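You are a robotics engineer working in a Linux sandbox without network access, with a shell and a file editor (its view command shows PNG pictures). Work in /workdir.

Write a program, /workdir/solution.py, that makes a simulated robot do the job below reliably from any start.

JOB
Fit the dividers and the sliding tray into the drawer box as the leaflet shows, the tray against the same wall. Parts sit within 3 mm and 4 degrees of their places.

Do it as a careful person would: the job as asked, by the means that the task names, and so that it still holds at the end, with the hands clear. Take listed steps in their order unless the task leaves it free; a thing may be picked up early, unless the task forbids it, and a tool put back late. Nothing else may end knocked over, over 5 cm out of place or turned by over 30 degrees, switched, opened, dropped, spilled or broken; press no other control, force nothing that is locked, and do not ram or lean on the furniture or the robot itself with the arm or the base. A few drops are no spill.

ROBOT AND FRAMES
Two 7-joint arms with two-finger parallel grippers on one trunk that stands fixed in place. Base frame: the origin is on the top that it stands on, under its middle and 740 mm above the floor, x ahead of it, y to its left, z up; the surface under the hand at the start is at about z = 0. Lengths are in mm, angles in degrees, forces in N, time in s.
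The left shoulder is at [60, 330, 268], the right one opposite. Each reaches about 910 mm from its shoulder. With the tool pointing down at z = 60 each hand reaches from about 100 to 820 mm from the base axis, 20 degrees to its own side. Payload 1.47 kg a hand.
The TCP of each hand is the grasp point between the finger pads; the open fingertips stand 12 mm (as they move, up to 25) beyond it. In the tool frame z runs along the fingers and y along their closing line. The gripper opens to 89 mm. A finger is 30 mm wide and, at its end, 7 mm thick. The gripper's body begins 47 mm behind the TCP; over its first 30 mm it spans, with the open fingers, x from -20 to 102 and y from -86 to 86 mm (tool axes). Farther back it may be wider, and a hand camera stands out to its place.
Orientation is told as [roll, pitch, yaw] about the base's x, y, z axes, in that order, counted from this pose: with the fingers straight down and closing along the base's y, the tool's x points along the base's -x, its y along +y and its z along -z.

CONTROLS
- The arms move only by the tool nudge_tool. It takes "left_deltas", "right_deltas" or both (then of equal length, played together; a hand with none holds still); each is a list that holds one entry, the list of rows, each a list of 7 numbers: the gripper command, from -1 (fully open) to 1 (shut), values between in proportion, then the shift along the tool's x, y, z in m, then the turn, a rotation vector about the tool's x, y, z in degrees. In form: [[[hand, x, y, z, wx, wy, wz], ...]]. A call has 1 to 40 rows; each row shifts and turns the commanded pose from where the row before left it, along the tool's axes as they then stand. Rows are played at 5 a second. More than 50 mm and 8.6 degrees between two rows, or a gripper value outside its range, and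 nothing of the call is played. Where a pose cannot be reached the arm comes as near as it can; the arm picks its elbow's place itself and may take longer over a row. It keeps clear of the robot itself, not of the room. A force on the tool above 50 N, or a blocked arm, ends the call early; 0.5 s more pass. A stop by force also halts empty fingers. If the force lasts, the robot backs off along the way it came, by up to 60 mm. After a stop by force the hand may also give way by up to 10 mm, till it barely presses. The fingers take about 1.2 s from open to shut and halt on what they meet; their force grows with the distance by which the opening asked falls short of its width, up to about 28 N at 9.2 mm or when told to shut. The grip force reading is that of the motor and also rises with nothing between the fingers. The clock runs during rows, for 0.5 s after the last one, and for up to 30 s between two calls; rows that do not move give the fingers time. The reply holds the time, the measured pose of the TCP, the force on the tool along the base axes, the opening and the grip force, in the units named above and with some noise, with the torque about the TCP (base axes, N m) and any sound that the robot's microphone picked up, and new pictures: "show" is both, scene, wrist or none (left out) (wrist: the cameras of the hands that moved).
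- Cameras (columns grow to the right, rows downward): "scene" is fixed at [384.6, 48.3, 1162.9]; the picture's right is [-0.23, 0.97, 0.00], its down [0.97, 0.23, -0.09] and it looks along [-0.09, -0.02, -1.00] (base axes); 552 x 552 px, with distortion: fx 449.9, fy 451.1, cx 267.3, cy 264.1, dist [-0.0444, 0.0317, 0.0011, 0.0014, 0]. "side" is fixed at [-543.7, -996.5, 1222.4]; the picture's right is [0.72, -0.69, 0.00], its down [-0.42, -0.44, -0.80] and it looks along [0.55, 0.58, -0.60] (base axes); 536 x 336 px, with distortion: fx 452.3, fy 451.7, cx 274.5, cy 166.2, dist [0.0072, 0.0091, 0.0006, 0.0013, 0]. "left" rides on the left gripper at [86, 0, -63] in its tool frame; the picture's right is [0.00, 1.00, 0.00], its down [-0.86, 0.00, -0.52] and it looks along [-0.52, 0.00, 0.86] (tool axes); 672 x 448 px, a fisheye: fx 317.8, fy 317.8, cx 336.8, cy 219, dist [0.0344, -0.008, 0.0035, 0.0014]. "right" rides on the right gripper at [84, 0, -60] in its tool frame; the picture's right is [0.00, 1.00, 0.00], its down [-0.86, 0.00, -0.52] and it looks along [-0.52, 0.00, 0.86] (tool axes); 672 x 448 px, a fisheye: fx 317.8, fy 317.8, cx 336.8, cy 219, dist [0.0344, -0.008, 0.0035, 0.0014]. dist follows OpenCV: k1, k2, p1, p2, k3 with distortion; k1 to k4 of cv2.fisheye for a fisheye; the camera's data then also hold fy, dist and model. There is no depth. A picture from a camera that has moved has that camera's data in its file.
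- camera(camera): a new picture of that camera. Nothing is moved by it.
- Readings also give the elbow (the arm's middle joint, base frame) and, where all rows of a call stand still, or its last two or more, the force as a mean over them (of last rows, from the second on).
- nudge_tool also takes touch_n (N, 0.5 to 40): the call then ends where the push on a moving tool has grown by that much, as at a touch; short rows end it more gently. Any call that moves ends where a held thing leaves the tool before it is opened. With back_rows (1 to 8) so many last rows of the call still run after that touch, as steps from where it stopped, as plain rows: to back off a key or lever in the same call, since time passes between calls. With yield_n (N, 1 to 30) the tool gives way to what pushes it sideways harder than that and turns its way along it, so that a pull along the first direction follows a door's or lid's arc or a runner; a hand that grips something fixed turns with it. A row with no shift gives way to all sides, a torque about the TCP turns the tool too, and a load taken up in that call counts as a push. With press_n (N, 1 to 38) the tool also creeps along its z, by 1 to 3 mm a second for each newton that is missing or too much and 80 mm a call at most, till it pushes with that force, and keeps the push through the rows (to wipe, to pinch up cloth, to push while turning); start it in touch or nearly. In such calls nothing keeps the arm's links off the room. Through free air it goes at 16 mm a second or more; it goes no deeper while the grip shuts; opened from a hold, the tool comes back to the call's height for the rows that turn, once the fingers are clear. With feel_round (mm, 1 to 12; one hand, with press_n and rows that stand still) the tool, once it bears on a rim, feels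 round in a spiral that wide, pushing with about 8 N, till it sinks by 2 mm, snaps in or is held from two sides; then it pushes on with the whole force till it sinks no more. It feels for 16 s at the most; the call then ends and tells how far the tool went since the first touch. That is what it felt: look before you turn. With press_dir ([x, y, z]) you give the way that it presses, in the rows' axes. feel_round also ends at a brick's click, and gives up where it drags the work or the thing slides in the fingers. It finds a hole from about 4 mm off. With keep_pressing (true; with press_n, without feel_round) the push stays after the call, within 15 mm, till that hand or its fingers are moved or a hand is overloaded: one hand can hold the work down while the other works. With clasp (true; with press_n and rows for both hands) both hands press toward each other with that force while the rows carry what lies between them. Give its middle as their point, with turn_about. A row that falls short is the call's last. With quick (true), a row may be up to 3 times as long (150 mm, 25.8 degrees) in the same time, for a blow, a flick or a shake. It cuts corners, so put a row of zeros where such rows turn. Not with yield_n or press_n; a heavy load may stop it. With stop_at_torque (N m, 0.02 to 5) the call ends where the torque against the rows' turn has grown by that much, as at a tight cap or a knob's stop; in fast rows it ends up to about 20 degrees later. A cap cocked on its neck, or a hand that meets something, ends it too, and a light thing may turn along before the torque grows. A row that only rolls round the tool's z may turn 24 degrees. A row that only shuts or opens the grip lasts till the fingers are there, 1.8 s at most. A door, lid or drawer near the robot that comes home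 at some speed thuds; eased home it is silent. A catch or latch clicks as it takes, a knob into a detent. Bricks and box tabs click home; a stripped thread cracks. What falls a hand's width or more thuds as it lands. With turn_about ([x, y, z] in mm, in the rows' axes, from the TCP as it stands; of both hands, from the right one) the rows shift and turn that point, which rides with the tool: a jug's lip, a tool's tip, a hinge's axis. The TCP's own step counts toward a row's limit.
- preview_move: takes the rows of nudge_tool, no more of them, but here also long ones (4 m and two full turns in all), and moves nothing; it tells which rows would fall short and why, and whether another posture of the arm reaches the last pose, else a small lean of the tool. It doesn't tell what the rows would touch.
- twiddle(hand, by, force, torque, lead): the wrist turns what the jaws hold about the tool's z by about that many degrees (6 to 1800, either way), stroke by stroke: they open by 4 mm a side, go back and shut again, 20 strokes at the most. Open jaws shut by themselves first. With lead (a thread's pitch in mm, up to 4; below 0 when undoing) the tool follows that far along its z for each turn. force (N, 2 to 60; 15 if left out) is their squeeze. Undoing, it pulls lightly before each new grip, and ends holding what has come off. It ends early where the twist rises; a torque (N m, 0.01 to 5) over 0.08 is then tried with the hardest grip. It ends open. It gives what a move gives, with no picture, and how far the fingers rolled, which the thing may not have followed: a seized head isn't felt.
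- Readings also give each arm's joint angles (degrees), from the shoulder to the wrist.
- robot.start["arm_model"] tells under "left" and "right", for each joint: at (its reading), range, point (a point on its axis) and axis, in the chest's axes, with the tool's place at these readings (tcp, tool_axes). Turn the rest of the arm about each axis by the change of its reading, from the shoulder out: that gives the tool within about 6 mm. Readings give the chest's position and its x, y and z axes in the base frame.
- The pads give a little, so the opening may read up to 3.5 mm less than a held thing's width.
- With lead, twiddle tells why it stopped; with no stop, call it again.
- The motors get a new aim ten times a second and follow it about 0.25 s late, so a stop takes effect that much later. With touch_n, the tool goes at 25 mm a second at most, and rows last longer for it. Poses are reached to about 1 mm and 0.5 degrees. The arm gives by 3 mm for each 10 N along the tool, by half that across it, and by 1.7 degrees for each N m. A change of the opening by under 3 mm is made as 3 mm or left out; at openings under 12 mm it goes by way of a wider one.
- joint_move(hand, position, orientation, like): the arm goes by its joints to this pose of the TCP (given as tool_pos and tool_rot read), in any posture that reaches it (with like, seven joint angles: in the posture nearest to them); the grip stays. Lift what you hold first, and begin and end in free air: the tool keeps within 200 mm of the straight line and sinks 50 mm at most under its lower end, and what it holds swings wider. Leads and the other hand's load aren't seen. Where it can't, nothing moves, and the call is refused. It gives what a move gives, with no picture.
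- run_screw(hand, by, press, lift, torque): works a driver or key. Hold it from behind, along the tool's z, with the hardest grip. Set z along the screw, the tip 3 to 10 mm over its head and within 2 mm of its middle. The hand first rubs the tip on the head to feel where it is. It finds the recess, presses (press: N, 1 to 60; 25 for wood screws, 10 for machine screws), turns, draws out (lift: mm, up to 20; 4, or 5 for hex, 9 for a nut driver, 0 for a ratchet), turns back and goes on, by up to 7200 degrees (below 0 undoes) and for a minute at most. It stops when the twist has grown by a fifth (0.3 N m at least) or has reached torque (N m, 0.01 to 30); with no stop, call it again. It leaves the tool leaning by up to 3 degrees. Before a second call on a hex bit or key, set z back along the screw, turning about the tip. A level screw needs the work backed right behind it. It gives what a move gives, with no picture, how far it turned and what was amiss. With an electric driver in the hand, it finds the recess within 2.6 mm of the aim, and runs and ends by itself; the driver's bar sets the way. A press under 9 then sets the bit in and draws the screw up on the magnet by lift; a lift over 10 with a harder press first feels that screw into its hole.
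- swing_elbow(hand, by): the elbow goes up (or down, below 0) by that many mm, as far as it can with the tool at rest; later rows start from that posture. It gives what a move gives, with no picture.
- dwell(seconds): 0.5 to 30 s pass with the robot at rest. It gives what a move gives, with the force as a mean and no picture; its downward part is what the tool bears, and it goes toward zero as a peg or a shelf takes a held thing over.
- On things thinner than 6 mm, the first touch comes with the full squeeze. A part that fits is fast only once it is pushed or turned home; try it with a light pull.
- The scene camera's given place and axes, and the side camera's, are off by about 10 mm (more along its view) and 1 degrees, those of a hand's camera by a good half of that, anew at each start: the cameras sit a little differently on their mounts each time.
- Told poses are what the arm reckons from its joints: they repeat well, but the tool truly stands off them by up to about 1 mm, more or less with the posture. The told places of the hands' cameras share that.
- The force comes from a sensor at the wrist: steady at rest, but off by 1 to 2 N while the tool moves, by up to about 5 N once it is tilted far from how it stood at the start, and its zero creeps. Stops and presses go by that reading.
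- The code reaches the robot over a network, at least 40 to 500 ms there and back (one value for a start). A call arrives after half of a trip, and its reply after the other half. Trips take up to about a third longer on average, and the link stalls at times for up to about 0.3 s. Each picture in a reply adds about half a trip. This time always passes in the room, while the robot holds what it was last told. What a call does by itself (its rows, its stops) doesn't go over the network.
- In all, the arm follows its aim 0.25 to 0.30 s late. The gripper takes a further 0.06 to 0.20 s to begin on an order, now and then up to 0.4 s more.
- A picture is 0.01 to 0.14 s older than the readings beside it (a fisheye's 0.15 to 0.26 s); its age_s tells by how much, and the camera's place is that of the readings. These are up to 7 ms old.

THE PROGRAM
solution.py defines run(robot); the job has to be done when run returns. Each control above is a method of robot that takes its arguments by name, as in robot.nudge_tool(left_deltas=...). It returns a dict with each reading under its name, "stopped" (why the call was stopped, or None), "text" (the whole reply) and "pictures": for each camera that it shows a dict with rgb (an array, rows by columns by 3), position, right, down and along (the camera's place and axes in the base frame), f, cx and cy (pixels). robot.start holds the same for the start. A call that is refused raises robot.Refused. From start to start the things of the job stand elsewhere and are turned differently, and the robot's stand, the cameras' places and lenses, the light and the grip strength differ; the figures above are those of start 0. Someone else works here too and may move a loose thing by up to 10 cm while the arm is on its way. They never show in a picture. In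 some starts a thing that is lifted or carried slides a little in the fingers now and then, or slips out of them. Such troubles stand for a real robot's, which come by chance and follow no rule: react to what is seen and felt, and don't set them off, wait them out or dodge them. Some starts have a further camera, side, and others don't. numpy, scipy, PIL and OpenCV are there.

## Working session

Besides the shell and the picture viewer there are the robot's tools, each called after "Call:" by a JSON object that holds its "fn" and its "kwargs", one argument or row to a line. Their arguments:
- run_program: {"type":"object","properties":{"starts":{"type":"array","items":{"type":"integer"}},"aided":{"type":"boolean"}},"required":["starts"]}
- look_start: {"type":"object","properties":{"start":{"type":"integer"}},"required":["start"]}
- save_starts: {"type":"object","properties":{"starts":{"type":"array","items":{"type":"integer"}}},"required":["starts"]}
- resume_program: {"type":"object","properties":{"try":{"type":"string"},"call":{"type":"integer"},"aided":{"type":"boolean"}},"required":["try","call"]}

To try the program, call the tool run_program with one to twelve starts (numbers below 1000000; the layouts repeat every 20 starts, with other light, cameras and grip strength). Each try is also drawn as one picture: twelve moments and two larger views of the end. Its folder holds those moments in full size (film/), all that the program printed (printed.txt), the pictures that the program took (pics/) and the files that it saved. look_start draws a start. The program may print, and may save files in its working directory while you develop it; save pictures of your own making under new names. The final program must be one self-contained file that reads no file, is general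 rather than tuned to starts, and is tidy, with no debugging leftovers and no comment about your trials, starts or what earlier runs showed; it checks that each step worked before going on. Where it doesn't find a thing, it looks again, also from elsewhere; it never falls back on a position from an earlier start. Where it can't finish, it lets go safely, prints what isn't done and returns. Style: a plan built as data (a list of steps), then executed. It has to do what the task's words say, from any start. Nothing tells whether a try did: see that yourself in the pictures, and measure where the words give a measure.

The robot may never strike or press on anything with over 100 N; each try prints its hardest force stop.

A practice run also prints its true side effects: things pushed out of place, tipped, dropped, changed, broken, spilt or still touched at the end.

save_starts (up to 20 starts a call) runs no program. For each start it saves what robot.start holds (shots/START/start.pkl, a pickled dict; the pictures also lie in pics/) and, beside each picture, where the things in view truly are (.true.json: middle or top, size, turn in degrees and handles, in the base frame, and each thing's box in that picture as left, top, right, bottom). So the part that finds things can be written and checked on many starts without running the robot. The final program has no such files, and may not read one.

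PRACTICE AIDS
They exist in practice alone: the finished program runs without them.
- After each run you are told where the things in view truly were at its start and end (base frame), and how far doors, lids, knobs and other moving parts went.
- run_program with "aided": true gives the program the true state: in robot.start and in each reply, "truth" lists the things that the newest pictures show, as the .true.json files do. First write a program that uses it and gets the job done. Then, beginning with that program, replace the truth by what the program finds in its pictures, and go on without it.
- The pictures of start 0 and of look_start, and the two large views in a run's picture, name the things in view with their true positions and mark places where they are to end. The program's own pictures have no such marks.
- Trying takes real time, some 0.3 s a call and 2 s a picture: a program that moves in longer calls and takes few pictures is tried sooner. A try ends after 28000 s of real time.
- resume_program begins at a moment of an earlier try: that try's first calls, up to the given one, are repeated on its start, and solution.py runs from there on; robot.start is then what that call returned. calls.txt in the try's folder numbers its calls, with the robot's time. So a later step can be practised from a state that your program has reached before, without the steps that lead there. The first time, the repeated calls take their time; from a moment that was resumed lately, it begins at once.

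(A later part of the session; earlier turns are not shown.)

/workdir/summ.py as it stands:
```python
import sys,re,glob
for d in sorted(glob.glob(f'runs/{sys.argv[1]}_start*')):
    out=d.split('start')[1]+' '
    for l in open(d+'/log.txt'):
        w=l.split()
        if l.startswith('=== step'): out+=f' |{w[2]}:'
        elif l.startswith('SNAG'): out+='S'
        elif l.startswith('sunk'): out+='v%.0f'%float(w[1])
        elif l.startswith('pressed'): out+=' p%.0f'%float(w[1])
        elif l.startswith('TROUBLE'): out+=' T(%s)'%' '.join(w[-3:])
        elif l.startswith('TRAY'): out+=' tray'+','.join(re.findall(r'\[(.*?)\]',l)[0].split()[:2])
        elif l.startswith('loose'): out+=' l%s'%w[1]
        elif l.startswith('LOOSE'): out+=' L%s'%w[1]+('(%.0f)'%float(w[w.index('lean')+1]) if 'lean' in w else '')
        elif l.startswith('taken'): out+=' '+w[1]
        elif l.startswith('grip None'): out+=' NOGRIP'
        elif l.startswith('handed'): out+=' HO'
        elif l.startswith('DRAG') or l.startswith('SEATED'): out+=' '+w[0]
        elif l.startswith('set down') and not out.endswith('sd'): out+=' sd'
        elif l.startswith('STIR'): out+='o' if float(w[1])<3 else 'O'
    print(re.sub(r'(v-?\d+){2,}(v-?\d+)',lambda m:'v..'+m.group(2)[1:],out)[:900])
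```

Call:
{"fn": "run_program", "kwargs": {
  "starts": [200,201,202,203,204,205,206,207,208,209,210,211]
}}

```text
start 200: the program ran to its end; ended at 649 s after 318 calls; force stops 0; side effects: none; picture: runs/024_start200/film.png
truly, at the start (base frame, mm): long divider middle [371.0, 393.0, 35.0], turned 0.0 degrees; long divider middle [371.0, 501.0, 35.0], turned 0.0 degrees; cross divider middle [371.0, 321.0, 35.0], turned 0.0 degrees; cross divider middle [371.0, 357.0, 35.0], turned 0.0 degrees; cross divider middle [371.0, 429.0, 35.0], turned 0.0 degrees; cross divider middle [371.0, 465.0, 35.0], turned 0.0 degrees; sliding tray middle [371.0, -121.0, 30.0], turned -90.0 degrees; tray divider middle [301.0, -214.0, 27.0], turned 0.0 degrees; tray divider middle [441.0, -214.0, 27.0], turned 0.0 degrees; tray divider middle [371.0, -254.0, 27.0], turned 0.0 degrees; drawer box middle [371.0, 124.0, 62.0], turned -90.0 degrees; drawer kit board middle [371.0, 124.0, 13.0], turned -90.0 degrees; drawer leaflet middle [639.0, -221.0, 133.0], turned -91.0 degrees; carton leaflet middle [676.0, 295.0, 133.0], turned 90.0 degrees
truly, at the end (base frame, mm): long divider middle [341.0, 125.0, 43.0], turned -90.0 degrees; long divider middle [421.0, 125.0, 43.0], turned -90.0 degrees; cross divider middle [381.0, 209.0, 43.0], turned 0.0 degrees; cross divider middle [381.0, 41.0, 43.0], turned 0.0 degrees; cross divider middle [381.0, 97.0, 43.0], turned 0.0 degrees; cross divider middle [381.0, 153.0, 43.0], turned 0.0 degrees; sliding tray middle [381.0, 213.0, 83.0], turned -90.0 degrees; tray divider middle [323.0, 213.0, 85.0], turned 90.0 degrees; tray divider middle [381.0, 214.0, 85.0], turned 90.0 degrees; tray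 divider middle [439.0, 214.0, 85.0], turned 90.0 degrees; drawer box middle [372.0, 125.0, 62.0], turned -90.0 degrees; drawer leaflet middle [639.0, -221.0, 133.0], turned -91.0 degrees; drawer kit board middle [371.0, 125.0, 13.0], turned -90.0 degrees; carton leaflet middle [676.0, 295.0, 133.0], turned 90.0 degrees
Done: each part was felt or seen to be in its place.

clock 648.9

start 201: the program ran to its end; ended at 664 s after 337 calls; force stops 0; side effects: none; picture: runs/024_start201/film.png
truly, at the start (base frame, mm): long divider middle [371.0, 293.0, 35.0], turned 0.0 degrees; long divider middle [371.0, 401.0, 35.0], turned 0.0 degrees; cross divider middle [371.0, 221.0, 35.0], turned 0.0 degrees; cross divider middle [371.0, 257.0, 35.0], turned 0.0 degrees; cross divider middle [371.0, 329.0, 35.0], turned 0.0 degrees; cross divider middle [371.0, 365.0, 35.0], turned 0.0 degrees; sliding tray middle [371.0, -221.0, 30.0], turned -90.0 degrees; tray divider middle [301.0, -314.0, 27.0], turned 0.0 degrees; tray divider middle [441.0, -314.0, 27.0], turned 0.0 degrees; tray divider middle [371.0, -354.0, 27.0], turned 0.0 degrees; drawer box middle [371.0, 24.0, 62.0], turned -90.0 degrees; drawer kit board middle [371.0, 24.0, 13.0], turned -90.0 degrees; drawer leaflet middle [654.0, -298.0, 133.0], turned -91.0 degrees; carton leaflet middle [676.0, 195.0, 133.0], turned 90.0 degrees
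truly, at the end (base frame, mm): long divider middle [343.0, 25.0, 43.0], turned -90.0 degrees; long divider middle [423.0, 25.0, 43.0], turned -90.0 degrees; cross divider middle [383.0, 110.0, 43.0], turned 0.0 degrees; cross divider middle [383.0, -58.0, 43.0], turned 0.0 degrees; cross divider middle [383.0, -3.0, 43.0], turned 0.0 degrees; cross divider middle [382.0, 54.0, 43.0], turned 0.0 degrees; sliding tray middle [383.0, 113.0, 83.0], turned -90.0 degrees; tray divider middle [383.0, 114.0, 85.0], turned 90.0 degrees; tray divider middle [325.0, 113.0, 85.0], turned 90.0 degrees; tray divider middle [442.0, 114.0, 85.0], turned 90.0 degrees; drawer leaflet middle [654.0, -298.0, 133.0], turned -91.0 degrees
Done: each part was felt or seen to be in its place.

clock 663.9

start 202: the program ran to its end; ended at 589 s after 317 calls; force stops 0; side effects: none; picture: runs/024_start202/film.png
truly, at the start (base frame, mm): long divider middle [371.0, 343.0, 35.0], turned 0.0 degrees; long divider middle [371.0, 451.0, 35.0], turned 0.0 degrees; cross divider middle [371.0, 271.0, 35.0], turned 0.0 degrees; cross divider middle [371.0, 307.0, 35.0], turned 0.0 degrees; cross divider middle [371.0, 379.0, 35.0], turned 0.0 degrees; cross divider middle [371.0, 415.0, 35.0], turned 0.0 degrees; sliding tray middle [371.0, -171.0, 30.0], turned -90.0 degrees; tray divider middle [301.0, -264.0, 27.0], turned 0.0 degrees; tray divider middle [441.0, -264.0, 27.0], turned 0.0 degrees; tray divider middle [371.0, -304.0, 27.0], turned 0.0 degrees; drawer box middle [371.0, 74.0, 62.0], turned -90.0 degrees; drawer kit board middle [371.0, 74.0, 13.0], turned -90.0 degrees; drawer leaflet middle [656.0, -278.0, 133.0], turned -91.0 degrees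; carton leaflet middle [676.0, 245.0, 133.0], turned 90.0 degrees; label feeder middle [834.0, -105.0, 38.0], turned 90.0 degrees; contents label middle [860.0, -105.0, 75.0], turned 90.0 degrees
truly, at the end (base frame, mm): long divider middle [341.0, 74.0, 43.0], turned -90.0 degrees; long divider middle [421.0, 74.0, 43.0], turned -90.0 degrees; cross divider middle [381.0, 158.0, 43.0], turned 0.0 degrees; cross divider middle [381.0, -10.0, 43.0], turned 0.0 degrees; cross divider middle [381.0, 46.0, 43.0], turned 0.0 degrees; cross divider middle [381.0, 102.0, 43.0], turned 0.0 degrees; sliding tray middle [381.0, 162.0, 83.0], turned -90.0 degrees; tray divider middle [323.0, 162.0, 85.0], turned 90.0 degrees; tray divider middle [382.0, 162.0, 85.0], turned 90.0 degrees; tray divider middle [440.0, 162.0, 85.0], turned 90.0 degrees; drawer leaflet middle [656.0, -278.0, 133.0], turned -91.0 degrees
Trouble: the part slipped out of the fingers
Done: each part was felt or seen to be in its place.

clock 589.3

start 203: the program ran to its end; ended at 581 s after 319 calls; force stops 0; side effects: none; picture: runs/024_start203/film.png
truly, at the start (base frame, mm): long divider middle [371.0, 193.0, 35.0], turned 0.0 degrees; long divider middle [371.0, 301.0, 35.0], turned 0.0 degrees; cross divider middle [371.0, 121.0, 35.0], turned 0.0 degrees; cross divider middle [371.0, 157.0, 35.0], turned 0.0 degrees; cross divider middle [371.0, 229.0, 35.0], turned 0.0 degrees; cross divider middle [371.0, 265.0, 35.0], turned 0.0 degrees; sliding tray middle [371.0, -321.0, 30.0], turned -90.0 degrees; tray divider middle [301.0, -414.0, 27.0], turned 0.0 degrees; tray divider middle [441.0, -414.0, 27.0], turned 0.0 degrees; tray divider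 middle [371.0, -454.0, 27.0], turned 0.0 degrees; drawer box middle [371.0, -76.0, 62.0], turned -90.0 degrees; drawer kit board middle [371.0, -76.0, 13.0], turned -90.0 degrees; carton leaflet middle [676.0, 95.0, 133.0], turned 90.0 degrees
truly, at the end (base frame, mm): long divider middle [340.0, -76.0, 43.0], turned -90.0 degrees; long divider middle [420.0, -76.0, 43.0], turned -90.0 degrees; cross divider middle [380.0, 8.0, 43.0], turned 0.0 degrees; cross divider middle [380.0, -160.0, 43.0], turned 0.0 degrees; cross divider middle [380.0, -104.0, 43.0], turned 0.0 degrees; cross divider middle [380.0, -48.0, 43.0], turned 0.0 degrees; sliding tray middle [381.0, 12.0, 83.0], turned -90.0 degrees; tray divider middle [381.0, 12.0, 85.0], turned 90.0 degrees; tray divider middle [323.0, 12.0, 85.0], turned 90.0 degrees; tray divider middle [439.0, 12.0, 85.0], turned 90.0 degrees; drawer leaflet middle [648.0, -405.0, 133.0], turned -88.0 degrees
Done: each part was felt or seen to be in its place.

clock 581.0

start 204: the program ran to its end; ended at 772 s after 386 calls; force stops 0; side effects: none; picture: runs/024_start204/film.png
truly, at the start (base frame, mm): long divider middle [371.0, 293.0, 35.0], turned 0.0 degrees; long divider middle [371.0, 401.0, 35.0], turned 0.0 degrees; cross divider middle [371.0, 221.0, 35.0], turned 0.0 degrees; cross divider middle [371.0, 257.0, 35.0], turned 0.0 degrees; cross divider middle [371.0, 329.0, 35.0], turned 0.0 degrees; cross divider middle [371.0, 365.0, 35.0], turned 0.0 degrees; sliding tray middle [371.0, -221.0, 30.0], turned -90.0 degrees; tray divider middle [301.0, -314.0, 27.0], turned 0.0 degrees; tray divider middle [441.0, -314.0, 27.0], turned 0.0 degrees; tray divider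 middle [371.0, -354.0, 27.0], turned 0.0 degrees; drawer box middle [371.0, 24.0, 62.0], turned -90.0 degrees; drawer leaflet middle [645.0, -311.0, 133.0], turned -91.0 degrees; drawer kit board middle [371.0, 24.0, 13.0], turned -90.0 degrees; carton leaflet middle [676.0, 195.0, 133.0], turned 90.0 degrees
truly, at the end (base frame, mm): long divider middle [342.0, 24.0, 43.0], turned -90.0 degrees; long divider middle [422.0, 24.0, 43.0], turned -90.0 degrees; cross divider middle [382.0, 108.0, 43.0], turned 0.0 degrees; cross divider middle [382.0, -60.0, 43.0], turned 0.0 degrees; cross divider middle [382.0, -4.0, 43.0], turned 180.0 degrees; cross divider middle [382.0, 52.0, 43.0], turned 0.0 degrees; sliding tray middle [383.0, 112.0, 83.0], turned -90.0 degrees; tray divider middle [383.0, 112.0, 85.0], turned 90.0 degrees; tray divider middle [325.0, 112.0, 85.0], turned 90.0 degrees; tray divider middle [441.0, 112.0, 85.0], turned 90.0 degrees; drawer leaflet middle [645.0, -311.0, 133.0], turned -91.0 degrees
Trouble: the part slipped out of the fingers
Done: each part was felt or seen to be in its place.

clock 772.1

start 205: the program ran to its end; ended at 569 s after 299 calls; force stops 0; side effects: none; picture: runs/024_start205/film.png
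truly, at the start (base frame, mm): long divider middle [371.0, 343.0, 35.0], turned 0.0 degrees; long divider middle [371.0, 451.0, 35.0], turned 0.0 degrees; cross divider middle [371.0, 271.0, 35.0], turned 0.0 degrees; cross divider middle [371.0, 307.0, 35.0], turned 0.0 degrees; cross divider middle [371.0, 379.0, 35.0], turned 0.0 degrees; cross divider middle [371.0, 415.0, 35.0], turned 0.0 degrees; sliding tray middle [371.0, -171.0, 30.0], turned -90.0 degrees; tray divider middle [301.0, -264.0, 27.0], turned 0.0 degrees; tray divider middle [441.0, -264.0, 27.0], turned 0.0 degrees; tray divider middle [371.0, -304.0, 27.0], turned 0.0 degrees; drawer box middle [371.0, 74.0, 62.0], turned -90.0 degrees; drawer kit board middle [371.0, 74.0, 13.0], turned -90.0 degrees; carton leaflet middle [676.0, 245.0, 133.0], turned 90.0 degrees; drawer leaflet middle [644.0, -263.0, 133.0], turned -89.0 degrees
truly, at the end (base frame, mm): long divider middle [342.0, 75.0, 43.0], turned -90.0 degrees; long divider middle [422.0, 75.0, 43.0], turned -90.0 degrees; cross divider middle [382.0, 159.0, 43.0], turned 0.0 degrees; cross divider middle [382.0, -9.0, 43.0], turned 0.0 degrees; cross divider middle [382.0, 47.0, 43.0], turned 0.0 degrees; cross divider middle [382.0, 103.0, 43.0], turned 0.0 degrees; sliding tray middle [383.0, 163.0, 83.0], turned -90.0 degrees; tray divider middle [383.0, 163.0, 85.0], turned 90.0 degrees; tray divider middle [325.0, 163.0, 85.0], turned 90.0 degrees; tray divider middle [441.0, 163.0, 85.0], turned 90.0 degrees; drawer leaflet middle [644.0, -263.0, 133.0], turned -89.0 degrees
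Done: each part was felt or seen to be in its place.

clock 568.6

start 206: the program ran to its end; ended at 727 s after 334 calls; force stops 0; side effects: none; picture: runs/024_start206/film.png
truly, at the start (base frame, mm): long divider middle [371.0, 293.0, 35.0], turned 0.0 degrees; long divider middle [371.0, 401.0, 35.0], turned 0.0 degrees; cross divider middle [371.0, 221.0, 35.0], turned 0.0 degrees; cross divider middle [371.0, 257.0, 35.0], turned 0.0 degrees; cross divider middle [371.0, 329.0, 35.0], turned 0.0 degrees; cross divider middle [371.0, 365.0, 35.0], turned 0.0 degrees; sliding tray middle [371.0, -221.0, 30.0], turned -90.0 degrees; tray divider middle [301.0, -314.0, 27.0], turned 0.0 degrees; tray divider middle [441.0, -314.0, 27.0], turned 0.0 degrees; tray divider middle [371.0, -354.0, 27.0], turned 0.0 degrees; drawer box middle [371.0, 24.0, 62.0], turned -90.0 degrees; drawer kit board middle [371.0, 24.0, 13.0], turned -90.0 degrees; carton leaflet middle [676.0, 195.0, 133.0], turned 90.0 degrees; drawer leaflet middle [652.0, -313.0, 133.0], turned -89.0 degrees
truly, at the end (base frame, mm): long divider middle [342.0, 24.0, 43.0], turned -90.0 degrees; long divider middle [422.0, 25.0, 43.0], turned -90.0 degrees; cross divider middle [382.0, 109.0, 43.0], turned 0.0 degrees; cross divider middle [382.0, -59.0, 43.0], turned 0.0 degrees; cross divider middle [382.0, -4.0, 43.0], turned 0.0 degrees; cross divider middle [382.0, 52.0, 43.0], turned 0.0 degrees; sliding tray middle [382.0, 112.0, 83.0], turned -90.0 degrees; tray divider middle [382.0, 113.0, 85.0], turned 90.0 degrees; tray divider middle [324.0, 113.0, 85.0], turned 90.0 degrees; tray divider middle [440.0, 113.0, 85.0], turned 90.0 degrees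; drawer leaflet middle [652.0, -313.0, 133.0], turned -89.0 degrees
Trouble: the part slipped out of the fingers
Trouble: the left hand was stopped
Done: each part was felt or seen to be in its place.

clock 726.8

start 207: the program ran to its end; ended at 606 s after 323 calls; force stops 0; side effects: none; picture: runs/024_start207/film.png
truly, at the start (base frame, mm): long divider middle [371.0, 343.0, 35.0], turned 0.0 degrees; long divider middle [371.0, 451.0, 35.0], turned 0.0 degrees; cross divider middle [371.0, 271.0, 35.0], turned 0.0 degrees; cross divider middle [371.0, 307.0, 35.0], turned 0.0 degrees; cross divider middle [371.0, 379.0, 35.0], turned 0.0 degrees; cross divider middle [371.0, 415.0, 35.0], turned 0.0 degrees; sliding tray middle [371.0, -171.0, 30.0], turned -90.0 degrees; tray divider middle [301.0, -264.0, 27.0], turned 0.0 degrees; tray divider middle [441.0, -264.0, 27.0], turned 0.0 degrees; tray divider middle [371.0, -304.0, 27.0], turned 0.0 degrees; drawer box middle [371.0, 74.0, 62.0], turned -90.0 degrees; drawer kit board middle [371.0, 74.0, 13.0], turned -90.0 degrees; drawer leaflet middle [649.0, -270.0, 133.0], turned -90.0 degrees; carton leaflet middle [676.0, 245.0, 133.0], turned 90.0 degrees
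truly, at the end (base frame, mm): long divider middle [342.0, 75.0, 43.0], turned -90.0 degrees; long divider middle [422.0, 75.0, 43.0], turned -90.0 degrees; cross divider middle [382.0, 160.0, 43.0], turned 0.0 degrees; cross divider middle [382.0, -8.0, 43.0], turned 0.0 degrees; cross divider middle [382.0, 48.0, 43.0], turned 0.0 degrees; cross divider middle [382.0, 104.0, 43.0], turned 0.0 degrees; sliding tray middle [383.0, 163.0, 83.0], turned -90.0 degrees; tray divider middle [325.0, 164.0, 85.0], turned 90.0 degrees; tray divider middle [383.0, 164.0, 85.0], turned 90.0 degrees; tray divider middle [441.0, 164.0, 85.0], turned 90.0 degrees; drawer leaflet middle [649.0, -270.0, 133.0], turned -90.0 degrees
Done: each part was felt or seen to be in its place.

clock 606.0

start 208: the program ran to its end; ended at 1148 s after 361 calls; force stops 0; side effects: tea drawer was pushed out of place; picture: runs/024_start208/film.png
truly, at the start (base frame, mm): long divider middle [371.0, 293.0, 35.0], turned 0.0 degrees; long divider middle [371.0, 401.0, 35.0], turned 0.0 degrees; cross divider middle [371.0, 221.0, 35.0], turned 0.0 degrees; cross divider middle [371.0, 257.0, 35.0], turned 0.0 degrees; cross divider middle [371.0, 329.0, 35.0], turned 0.0 degrees; cross divider middle [371.0, 365.0, 35.0], turned 0.0 degrees; sliding tray middle [371.0, -221.0, 30.0], turned -90.0 degrees; tray divider middle [301.0, -314.0, 27.0], turned 0.0 degrees; tray divider middle [441.0, -314.0, 27.0], turned 0.0 degrees; tray divider middle [371.0, -354.0, 27.0], turned 0.0 degrees; drawer box middle [371.0, 24.0, 62.0], turned -90.0 degrees; drawer leaflet middle [640.0, -324.0, 133.0], turned -89.0 degrees; drawer kit board middle [371.0,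 24.0, 13.0], turned -90.0 degrees; carton leaflet middle [676.0, 195.0, 133.0], turned 90.0 degrees; contents label middle [860.0, -155.0, 75.0], turned 90.0 degrees
truly, at the end (base frame, mm): long divider middle [357.0, 515.0, 23.0], turned 0.0 degrees; long divider middle [500.0, 14.0, 113.0], turned -92.0 degrees; cross divider middle [372.0, 221.0, 35.0], turned 0.0 degrees; cross divider middle [371.0, 257.0, 35.0], turned 0.0 degrees; cross divider middle [371.0, 329.0, 35.0], turned 0.0 degrees; cross divider middle [371.0, 365.0, 35.0], turned 0.0 degrees; sliding tray middle [372.0, -221.0, 30.0], turned -90.0 degrees; tray divider middle [302.0, -314.0, 27.0], turned 0.0 degrees; tray divider middle [442.0, -314.0, 27.0], turned 0.0 degrees; tray divider middle [372.0, -354.0, 27.0], turned 0.0 degrees; drawer leaflet middle [665.0, -328.0, 133.0], turned -94.0 degrees
Trouble: the long divider does not go down
Trouble: the part slipped out of the fingers
Trouble: the box is not where it was
Trouble: the box is not where it was
Trouble: the box is not where it was
Trouble: the box is not where it was
Trouble: the box is not where it was
Trouble: the box is not where it was
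Trouble: the box is not where it was
Trouble: the part slipped out of the fingers
Trouble: the box is not where it was
Not done: install long divider; install cross divider; install cross divider; install cross divider; install cross divider; install sliding tray; install tray divider; install tray divider; install tray divider; align sliding tray

clock 1148.1

start 209: the program ran to its end; ended at 622 s after 313 calls; force stops 0; side effects: none; picture: runs/024_start209/film.png
truly, at the start (base frame, mm): long divider middle [371.0, 293.0, 35.0], turned 0.0 degrees; long divider middle [371.0, 401.0, 35.0], turned 0.0 degrees; cross divider middle [371.0, 221.0, 35.0], turned 0.0 degrees; cross divider middle [371.0, 257.0, 35.0], turned 0.0 degrees; cross divider middle [371.0, 329.0, 35.0], turned 0.0 degrees; cross divider middle [371.0, 365.0, 35.0], turned 0.0 degrees; sliding tray middle [371.0, -221.0, 30.0], turned -90.0 degrees; tray divider middle [301.0, -314.0, 27.0], turned 0.0 degrees; tray divider middle [441.0, -314.0, 27.0], turned 0.0 degrees; tray divider middle [371.0, -354.0, 27.0], turned 0.0 degrees; drawer box middle [371.0, 24.0, 62.0], turned -90.0 degrees; drawer kit board middle [371.0, 24.0, 13.0], turned -90.0 degrees; carton leaflet middle [676.0, 195.0, 133.0], turned 90.0 degrees
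truly, at the end (base frame, mm): long divider middle [340.0, 24.0, 43.0], turned -90.0 degrees; long divider middle [420.0, 24.0, 43.0], turned -90.0 degrees; cross divider middle [380.0, 108.0, 43.0], turned 0.0 degrees; cross divider middle [380.0, -60.0, 43.0], turned 0.0 degrees; cross divider middle [380.0, -4.0, 43.0], turned 0.0 degrees; cross divider middle [380.0, 52.0, 43.0], turned 0.0 degrees; sliding tray middle [380.0, 112.0, 83.0], turned -90.0 degrees; tray divider middle [322.0, 113.0, 85.0], turned 90.0 degrees; tray divider middle [380.0, 113.0, 85.0], turned 90.0 degrees; tray divider middle [438.0, 113.0, 85.0], turned 90.0 degrees; drawer leaflet middle [652.0, -305.0, 133.0], turned -91.0 degrees
Done: each part was felt or seen to be in its place.

clock 621.7

start 210: the program ran to its end; ended at 771 s after 334 calls; force stops 0; side effects: none; picture: runs/024_start210/film.png
truly, at the start (base frame, mm): long divider middle [371.0, 243.0, 35.0], turned 0.0 degrees; long divider middle [371.0, 351.0, 35.0], turned 0.0 degrees; cross divider middle [371.0, 171.0, 35.0], turned 0.0 degrees; cross divider middle [371.0, 207.0, 35.0], turned 0.0 degrees; cross divider middle [371.0, 279.0, 35.0], turned 0.0 degrees; cross divider middle [371.0, 315.0, 35.0], turned 0.0 degrees; sliding tray middle [371.0, -271.0, 30.0], turned -90.0 degrees; tray divider middle [301.0, -364.0, 27.0], turned 0.0 degrees; tray divider middle [441.0, -364.0, 27.0], turned 0.0 degrees; tray divider middle [371.0, -404.0, 27.0], turned 0.0 degrees; drawer box middle [371.0, -26.0, 62.0], turned -90.0 degrees; carton leaflet middle [676.0, 145.0, 133.0], turned 90.0 degrees; drawer kit board middle [371.0, -26.0, 13.0], turned -90.0 degrees
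truly, at the end (base frame, mm): long divider middle [340.0, -24.0, 43.0], turned -90.0 degrees; long divider middle [420.0, -24.0, 43.0], turned -90.0 degrees; cross divider middle [380.0, 60.0, 43.0], turned 0.0 degrees; cross divider middle [380.0, -108.0, 43.0], turned 0.0 degrees; cross divider middle [380.0, -53.0, 43.0], turned 0.0 degrees; cross divider middle [380.0, 4.0, 43.0], turned 0.0 degrees; sliding tray middle [381.0, 64.0, 83.0], turned -90.0 degrees; tray divider middle [323.0, 64.0, 85.0], turned 90.0 degrees; tray divider middle [381.0, 64.0, 85.0], turned 90.0 degrees; tray divider middle [439.0, 64.0, 85.0], turned 90.0 degrees; drawer leaflet middle [659.0, -362.0, 133.0], turned -89.0 degrees
Done: each part was felt or seen to be in its place.

clock 770.9

start 211: the program ran to its end; ended at 849 s after 398 calls; force stops 0; side effects: none; picture: runs/024_start211/film.png
truly, at the start (base frame, mm): long divider middle [371.0, 293.0, 35.0], turned 0.0 degrees; long divider middle [371.0, 401.0, 35.0], turned 0.0 degrees; cross divider middle [371.0, 221.0, 35.0], turned 0.0 degrees; cross divider middle [371.0, 257.0, 35.0], turned 0.0 degrees; cross divider middle [371.0, 329.0, 35.0], turned 0.0 degrees; cross divider middle [371.0, 365.0, 35.0], turned 0.0 degrees; sliding tray middle [371.0, -221.0, 30.0], turned -90.0 degrees; tray divider middle [301.0, -314.0, 27.0], turned 0.0 degrees; tray divider middle [441.0, -314.0, 27.0], turned 0.0 degrees; tray divider middle [371.0, -354.0, 27.0], turned 0.0 degrees; drawer box middle [371.0, 24.0, 62.0], turned -90.0 degrees; drawer kit board middle [371.0, 24.0, 13.0], turned -90.0 degrees; drawer leaflet middle [652.0, -325.0, 133.0], turned -92.0 degrees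; carton leaflet middle [676.0, 195.0, 133.0], turned 90.0 degrees
truly, at the end (base frame, mm): long divider middle [342.0, 26.0, 43.0], turned -90.0 degrees; long divider middle [423.0, 26.0, 43.0], turned -90.0 degrees; cross divider middle [383.0, 110.0, 43.0], turned 0.0 degrees; cross divider middle [383.0, -58.0, 43.0], turned 0.0 degrees; cross divider middle [383.0, -2.0, 43.0], turned 0.0 degrees; cross divider middle [382.0, 54.0, 43.0], turned 0.0 degrees; sliding tray middle [383.0, 114.0, 83.0], turned -90.0 degrees; tray divider middle [325.0, 114.0, 85.0], turned 90.0 degrees; tray divider middle [383.0, 114.0, 85.0], turned 90.0 degrees; tray divider middle [441.0, 114.0, 85.0], turned 90.0 degrees; drawer leaflet middle [652.0, -325.0, 133.0], turned -92.0 degrees
Trouble: the sliding tray would not go in
Done: each part was felt or seen to be in its place.

clock 849.2
```

```bash
cd /workdir; python3 summ.py 024; grep -n "" runs/024_start208/log.txt | sed 's/  */ /g' | cut -c1-250 | sed -n '30,125p'
```

```text
200  |0:v50v0 p-0 |1:v..1 p0 |2:ov..0 p0 |3:v..0 p-0 |4:v..0 p0 |5:v0 p-0 |6:v1 tray0.23,-0.52 |7:v0 p-1 |8:v-0 p-1 |9:ov0 p-1 |10: tray0.35,-0.07
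201  |0:ooOv..0 p-1 |1:oov..-0 p-1 |2:v..-0 p-1 |3:v-0 p-1 |4:v..-0 p-1 |5:v21v-0 p-1 |6:v0 tray0.39,-0.27 |7:v..4 p-0 |8:v0 p-1 |9:ov0 p-1 |10: tray1.07,-0.15
202  |0:v-0 p-1 |1:v..2 p-1 |2:v20v0 p-1 |3:v..11 p-0 |4:ov..-0 p-1 |5:ov..1 p-1 |6:v0 tray0.28,-0.14 |7:ov-0 p-1 |8:v0 p-1 |9: T(of the fingers)v-0 p-1 |10: tray0.46,0.09
203  |0:ov..-0 p-1 |1:ov..-0 p-0 |2:v21v0 p-0 |3:v10v0 p-1 |4:ov..0 p-1 |5:ov1 p-1 |6:v0 tray-0.95,-0.31 |7:v0 p-1 |8:v-0 p-1 |9:v0 p-1 |10: tray0.46,-0.2
204  |0:v..4 p-1 |1:v..0 p-1 |2:v..0 p-1 |3: T(of the fingers) l0.79 L0.80(90) edges HO sd l0.73 L0.69(0) topv..-1 p-1 |4:v..3 p-1 |5:v-0 p-1 |6:v0 tray-0.01,-0.19 |7:v-0 p-1 |8:v-0 p-1 |9:v-0 p-1 |10: tray1.02,0.47
205  |0:v..0 p-1 |1:v..-0 p-1 |2:v..-0 p-1 |3:v55v0 p-1 |4:v-0 p-1 |5:v-0 p-1 |6:v0 tray0.84,-0.1 |7:v0 p-1 |8:v-0 p-1 |9:ov-0 p-0 |10: tray1.22,0.06
206  |0:v..-0 p-1 |1:ov..0 p-1 |2:v-0 p-1 |3:v0 p-1 |4:v-0 p-1 |5: T(of the fingers) T(hand was stopped)ov20v1 p-1 |6:v0 tray0.68,-0.48 |7:v0 p-1 |8:v-0 p-1 |9:ov..3 p-1 |10: tray2.03,0.08 tray0.31,-0.03
207  |0:ov..1 p-1 |1:ov..-0 p-1 |2:v0 p-1 |3:v..0 p-1 |4:v..0 p-1 |5:v-0 p-1 |6:v0 tray0.07,-1.47 |7:oov-0 p-1 |8:ov-0 p-1 |9:v-0 p-1 |10: tray0.78,0.12
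208  |0:oov..3 p-0 |1:oOv..49 T(not go down) T(of the fingers) l0.61 L0.70(0) top T(where it was) sd l0.62 L0.63(0) top T(where it was) sd l0.58 L0.64(0) top T(where it was) sd l0.56 L0.68(0) top T(where it was) sd l0.57 L0.69(0) top T(where it was) sd l0.60 L0.63(1) top T(where it was) sd l0.54 L0.65(0) top T(where it was) sd l0.58 L0.64(1) top T(of the fingers) l0.56 L0.65(0) top T(where it was) sd
209  |0:oooOov29v0 p-2 |1:oOSov..-0 p-2 |2:v20v-1 p-2 |3:v-0 p-2 |4:v-0 p-2 |5:v1 p-2 |6:v0 tray-0.13,-0.14 |7:ov-0 p-1 |8:v0 p-1 |9:v-0 p-1 |10: tray0.49,-0.06
210  |0:v..2 p-0 |1:v..5 p-0 |2:v..0 p0 |3:v0 p-0 |4:v..-0 p-0 |5:v..0 p-0 |6:v0 tray-0.11,-0.38 |7:v..3 p-0 |8:v-0 p-1 |9:v..3 p-0 |10: tray1.05,-0.1
211  |0:ov..-0 p-0 |1:oOov..0 p-1 |2:v..0 p-0 |3:v0 p-1 |4:v..0 p-0 |5:v20v-0 p-0 |6:oooOooooOS T(not go in) sd l0.78 L0.74(1) topv-0 tray0.19,-0.08 |7:v0 p-1 |8:v0 p-1 |9:ov-0 p-1 |10: tray1.13,-0.07
30: long divider [438.83 256.65 56.25 0. 0. 0.06] 0.72 0.00 False False
31: cross divider [370.86 220.09 55.31 0. 0. 0.06] 1.00 1.00 True False
32: cross divider [370.81 256.5 55.9 0. 0. 0.11] 1.00 0.75 True False
33: cross divider [370.35 364.86 55.65 0. 0. 0.06] 1.00 0.50 True False
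34: cross divider [370.46 328.69 55.64 0. 0. 0.03] 0.99 0.50 True False
35: cross divider [390.61 400.72 56.45 0. 0. 0.04] 0.97 0.50 False False
36: cross divider [390.66 292.48 55.48 0. 0. 0.07] 0.96 0.50 False False
37: cross divider [327.15 400.73 56.27 0. 0. 0.05] 0.89 0.50 False False
38: cross divider [327.37 292.4 55.44 0. 0. 0.07] 0.88 0.50 False False
39: . l [413.7 293.43 194. 0. 0. 180.07] err [-0.2 -0.03 -0.1 -0.3 0.1 0.03] f [ 0.3 0. -0.1] [-0.01 0.05 -0.01] gap 19.70 t 43.90 
40: . l [413.7 293.43 112. 0. 0. 180.07] err [-0.5 -0.43 0.2 0.3 -0.1 0.03] f [-0.1 -0.3 -0.4] [ 0.04 -0.02 -0.01] gap 19.70 t 45.60 PIC 
41:close [370.67 292.06 57. 0. 0. 180.03] 1.00 1.00 [-0.16 -0.4 0. 0. 0. -0.04]
42: . l [370.67 292.06 88.94 0. 0. 180.03] err [ 0.03 -0.26 -0.04 0.3 0. 0.07] f [0.3 0.3 0.1] [-0.05 0.04 0.01] gap 19.70 t 47.10 
43: . l [370.68 291.93 59.96 0.15 0. 180.06] err [-0.08 -0.13 0.74 0.15 -0.1 0.04] f [-0.1 0.3 -0.4] [-0.04 -0.02 0.01] gap 19.70 t 49.20 
44: . l [370.64 291.86 60.33 0.22 -0.05 180.08] err [-0.14 0.24 0.17 -0.52 0.15 0.02] f [ 0.1 2.1 -0.3] [ 0.09 -0.01 -0.05] gap 6.10 t 51.10 PIC 
45:held [370.67 290.73 57. 0. 0. 180.03] 1.00 0.00 [ 0. -1.33 0. 0. 0. 0. ] [-0.16 1.39 -3.49 0.3 -0.1 -0.07]
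46: . l [370.57 291.98 85.42 -0.04 0.03 180.09] err [ 0.13 -0.08 -0.22 -0.16 0.07 0.01] f [ 0. 0. -0.9] [-0.01 0.01 -0.01] gap 6.10 t 52.70 
47: . l [370.64 291.94 182.57 -0.12 0.06 180.1 ] err [-0.44 0.46 0.13 -0.08 -0.06 0.1 ] f [ 0. -0.2 -0.8] [0.03 0.01 0. ] gap 6.10 t 54.20 
48: . l [342.34 -18.78 182.57 -0.3 0.1 90.16] err [-0.24 0.98 0.43 0.1 0.2 -0.26] f [-0.1 0.2 -1. ] [-0.04 -0.01 0. ] gap 6.10 t 57.80 PIC 
49:host box [380.77 23.17 104.16 0. 0. 0.17] 0.74 0.95 [-0.09 0.18 0.16 0. 0. 0.07]
50: . l [342.14 23.23 170.5 -0.3 0.1 90.24] err [ 0.06 0.47 0.5 0.1 0.2 -0.24] f [ 0.4 0.1 -0.7] [-0.01 0.07 0. ] gap 6.10 t 59.20 
51:offer [ 0.47 -0.07 0.5 0.1 0.2 -0.23]
52: . l [342.14 23.23 153. -0.3 0.1 90.24] err [-0.34 -0.13 2.2 0.2 0.1 0.26] f [ 0.1 0.1 -0.6] [-0.03 0.03 0.01] gap 6.10 t 61.10 stopped in row 5 (left hand): the force on the tool changed by as much as was asked; the c
53: . l [342.14 23.23 153.6 -0.3 0.1 90.24] err [ 0.36 -0.43 1.3 0. -0.1 -0.14] f [-0.2 0.5 2.5] [-0.1 0.08 0.13] gap 6.10 t 62.60 
54:probe [0.4 0.58 3.2 ] [-0.02 0.11 0.13]
55:STIR 2.20 2.40
56: . l [342.32 23.01 154.25 -0.3 0.05 90.17] err [-0.72 -0.31 -0.85 -0.1 0.15 -0.17] f [-2.9 -0.1 0.6] [-0.07 0.15 0.08] gap 6.10 t 67.30 
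57:probe [-0.2 3.29 1.32] [-0.08 0.05 0.08]
58:probe [-0.2 3.29 1.32] [-0.08 0.05 0.08]
59: . l [341.96 22.86 152. -0.35 0.13 90.08] err [-0.36 -0.36 0.6 0.05 0.37 -0.08] f [-3.7 1.3 2.5] [-0.22 0.24 0.06] gap 6.10 t 68.80 
60:probe [1.17 4.08 3.23] [-0.03 0.27 0.06]
61:STIR 2.20 0.10
62: . l [341.78 22.68 152.3 -0.33 0.31 90.04] err [-0.48 0.42 -1.2 -0.07 -0.31 -0.04] f [-2.8 1.8 0.5] [-0.02 0.14 0. ] gap 6.10 t 73.60 
63:probe [1.7 3.19 1.22] [-0.09 0.09 0. ]
64:probe [1.7 3.19 1.22] [-0.09 0.09 0. ]
65: . l [341.54 22.89 150.4 -0.36 0.16 90.02] err [-0.24 0.31 0.2 -0.04 -0.06 -0.02] f [-3.3 2.3 1.6] [-0.02 0.13 0. ] gap 6.10 t 75.10 
66:probe [2.2 3.68 2.33] [-0.12 0.12 0. ]
67:probe [2.2 3.68 2.33] [-0.12 0.12 0. ]
68: . l [341.54 22.89 148.8 -0.36 0.16 90.02] err [-0.04 0.51 -0.4 0.16 -0.26 -0.02] f [-4.4 2.2 0.8] [0.04 0.2 0.01] gap 6.10 t 76.60 
69:probe [2.1 4.79 1.51] [-0.1 0.05 0.01]
70:probe [2.1 4.79 1.51] [-0.1 0.05 0.01]
71: . l [341.54 22.89 147.2 -0.36 0.16 90.02] err [-0.24 0.21 0.5 -0.04 -0.06 -0.02] f [-3.3 2.2 1.2] [-0.05 0.1 0. ] gap 6.10 t 78.10 
72:probe [2.1 3.69 1.93] [-0.15 0.14 0. ]
73:probe [2.1 3.69 1.93] [-0.15 0.14 0. ]
74: . l [341.54 22.89 143.2 -0.36 0.16 90.02] err [-0.14 0.21 -0.2 0.16 -0.26 -0.02] f [-4.2 2.5 1.6] [-0.04 0.19 0.01] gap 6.10 t 79.60 
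75:probe [2.4 4.59 2.31] [-0.11 0.15 0.01]
76:probe [2.4 4.59 2.31] [-0.11 0.15 0.01]
77: . l [341.54 22.89 139.2 -0.36 0.16 90.02] err [ 0.16 0.21 -0. 0.06 -0.16 -0.02] f [-4.6 2.9 2.2] [-0.06 0.2 0.02] gap 6.10 t 81.10 
78:probe [2.8 4.98 2.93] [-0.12 0.19 0.03]
79:probe [2.8 4.98 2.93] [-0.12 0.19 0.03]
80: . l [341.62 22.99 65.49 -0.33 0.08 90.01] err [ 0.08 -0.09 70.61 0.13 -0.18 -0.01] f [-2.6 1.4 -0.2] [-0.01 0.12 0.01] gap 6.10 t 82.40 stopped in row 3 (left hand): the force on the tool changed by as much as was asked; the c
81:sunk 67.61
82: . l [341.7 22.9 134.5 -0.2 -0.1 90. ] err [ 0. -0.1 0.8 -0.1 0. 0. ] f [-5. 2.9 2.6] [-0.01 0.22 0.03] gap 6.10 t 83.30 
83: . l [341.7 22.85 134.9 -0.25 -0.1 90. ] err [ 0.4 -0.35 -0.5 -0.15 0. 0. ] f [-2.2 1.4 0.1] [0. 0.16 0.01] gap 6.10 t 88.00 
84: . l [341.9 22.68 65.49 -0.33 -0.1 90. ] err [ 0.4 -0.18 64.71 -0.08 0.1 0. ] f [-3.1 1.6 -0.5] [-0.05 0.06 0.02] gap 6.10 t 89.30 stopped in row 3 (left hand): the force on the tool changed by as much as was asked; the c
85:sunk 61.71
86: . l [342.3 22.5 128.6 -0.4 0. 90. ] err [0. 0.1 1.2 0. 0. 0. ] f [-3.9 2.9 2.2] [-0.03 0.16 0. ] gap 6.10 t 90.20 
87: . l [342.3 22.55 129.2 -0.4 0. 90. ] err [-0.1 0.05 -0.9 0. -0.1 0. ] f [-2.4 1.3 0.2] [0.03 0.14 0.01] gap 6.10 t 94.90 
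88: . l [342.25 22.58 65.49 -0.4 -0.05 90. ] err [-0.15 -0.08 61.81 0. 0.05 0. ] f [-2.6 0.7 -0.1] [0. 0.15 0.01] gap 6.10 t 96.10 stopped in row 3 (left hand): the force on the tool changed by as much as was asked; the c
89:sunk 58.81
90: . l [342.1 22.5 125.7 -0.4 0. 90. ] err [ 0. 0.1 -0.3 0. -0.1 0. ] f [-2.8 1.6 0.8] [-0.01 0.13 0. ] gap 6.10 t 97.00 
91: . l [342.1 22.55 125.55 -0.4 -0.05 90. ] err [ 0. 0.05 -0.45 0. -0.05 0. ] f [-2.3 1. -0.2] [0.11 0.12 0.07] gap 6.10 t 101.70 
92: . l [342.1 22.58 65.49 -0.4 -0.08 90. ] err [ 0.3 -0.18 27.61 0. -0.02 0. ] f [-3.2 0.7 -0.3] [0.07 0.11 0.02] gap 6.10 t 104.40 stopped in row 10 (left hand): the force on the tool changed by as much as was asked; the 
93:sunk 24.61
94: . l [342.4 22.4 91.5 -0.4 -0.1 90. ] err [0. 0. 1.2 0. 0.1 0. ] f [-4. 2.1 1.8] [-0.02 0.15 0.01] gap 6.10 t 105.30 
95: . l [342.4 22.4 92.1 -0.4 -0.05 90. ] err [-0.1 0.1 -1. 0.1 -0.05 0. ] f [-4.9 2.2 1.4] [-0.02 0.13 0.03] gap 6.10 t 110.00 
96: . l [342.35 22.45 65.49 -0.35 -0.08 90. ] err [-0.15 0.15 17.81 -0.05 -0.02 0. ] f [-2.7 0.4 -0.2] [0.02 0.09 0. ] gap 6.10 t 111.50 stopped in row 4 (left hand): the force on the tool changed by as much as was asked; the c
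97:sunk 14.81
98: . l [342.2 22.6 65.49 -0.4 -0.1 90. ] err [ 0.2 -0.3 14.81 0. 0.1 0. ] f [-3.1 1.6 0.1] [-0.03 0.18 0. ] gap 6.10 t 112.80 stopped in row 3 (left hand): the force on the tool changed by as much as was asked; the c
99:sunk 11.81
100: . l [342.4 22.3 65.49 -0.4 0. 90. ] err [-0.1 0.3 10.61 0. -0.1 0. ] f [-3.1 1.1 -1. ] [0.01 0.11 0.01] gap 6.10 t 114.10 stopped in row 3 (left hand): the force on the tool changed by as much as was asked; the c
101:sunk 7.61
102: . l [342.3 22.6 65.49 -0.4 -0.1 90. ] err [ 0. 0. 10.41 0. 0.1 0. ] f [-3.1 1.2 0. ] [0.08 0.22 0.02] gap 6.10 t 115.30 stopped in row 2 (left hand): the force on the tool changed by as much as was asked; the c
103:sunk 7.41
104: . l [342.3 22.6 65.49 -0.4 0. 90. ] err [ 0. -0.6 5.91 0.1 -0.4 0. ] f [-1.4 0.3 0.1] [0.08 0.1 0.02] gap 6.10 t 116.70 stopped in row 4 (left hand): the force on the tool changed by as much as was asked; the c
105:sunk 2.91
106: . l [342.3 22. 65.49 -0.3 -0.4 90. ] err [-0.1 0. 5.91 0. 0. 0. ] f [-0.6 0.4 0.5] [0.11 0.08 0.03] gap 6.10 t 118.00 stopped in row 3 (left hand): the force on the tool changed by as much as was asked; the c
107:sunk 2.91
108: . l [342.2 22. 65.49 -0.3 -0.4 90. ] err [ 0. 0. 5.91 0. -0.1 0. ] f [-0.6 0.5 0.3] [0.01 0.04 0.02] gap 6.10 t 119.30 stopped in row 3 (left hand): the force on the tool changed by as much as was asked; the c
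109:sunk 2.91
110: . l [342.2 22. 71.4 -0.3 -0.5 90. ] err [ 0. 0. -0.1 0. 0. 0. ] f [ 0. -0.2 -0.3] [0.04 0. 0. ] gap 13.90 t 121.00 
111: . l [342.2 22. 99.35 -0.3 -0.5 90. ] err [-0.8 1. 0.05 0. 0.1 0. ] f [ 0.5 0.1 -0.6] [-0.02 0.06 -0.01] gap 13.90 t 121.90 
112: . l [341.8 22.5 99.38 -0.3 -0.45 90. ] err [ 0.4 -0.4 -0.08 0. -0.05 0. ] f [-0.2 -0.5 -0.3] [ 0.07 -0.03 0. ] gap 0.00 t 123.60 
113: . l [342. 22.3 84. -0.3 -0.47 90. ] err [ 0.6 -0.1 5.6 0. -0.03 0. ] f [-0.3 0.2 0.8] [ 0.03 -0.01 -0.01] gap 0.00 t 125.60 stopped in row 6 (left hand): the force on the tool changed by as much as was asked; the c
114:pressed -0.40 True
115:=== step 1 Step(action='install', part=Part(name='long divider', length=288.0, width=6.0, height=45.0, stir=2.1, touch=2.4), host='box', place=(40.0, 0.0, 90.0))
116: . l [342.6 22.2 274. -0.3 -0.5 90. ] err [-0.7 0.1 0.3 -0.1 0.1 0. ] f [-0.4 -0.1 -0.2] [ 0. -0.07 -0.01] gap 0.00 t 127.30 
117: . l [440.07 263.35 274. 0. 0. 180.17] err [ 0.93 -0.15 -0.4 0. -0.2 -0.07] f [-0.3 0. -0.2] [-0.01 -0.05 0. ] gap 0.00 t 130.80 PIC 
118: . l [439.72 383.35 274. 0. 0. 180.17] err [ 0.48 0.05 -0.7 0. -0.2 -0.07] f [ 0.1 -0.2 -0.4] [0.02 0. 0. ] gap 0.00 t 132.80 PIC 
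119: long divider [371.19 400.3 57.25 0. 0. -0.05] 1.00 1.00 True False
120: long divider [350.69 328.31 56.63 0. 0. 0.02] 1.00 1.00 False False
121: long divider [350.15 364.37 57.01 0. 0. -0.03] 0.96 1.00 False False
122: long divider [351.27 220.25 56.56 0. 0. 0.01] 0.90 0.33 False False
123: long divider [351.45 256.49 57.27 0. 0. 0.01] 0.89 0.33 False False
124: long divider [436.9 256.54 57.42 0. 0. -0.04] 0.73 0.00 False False
125: long divider [435.36 364.37 56.91 0. 0. 0.05] 0.73 0.00 False False
```

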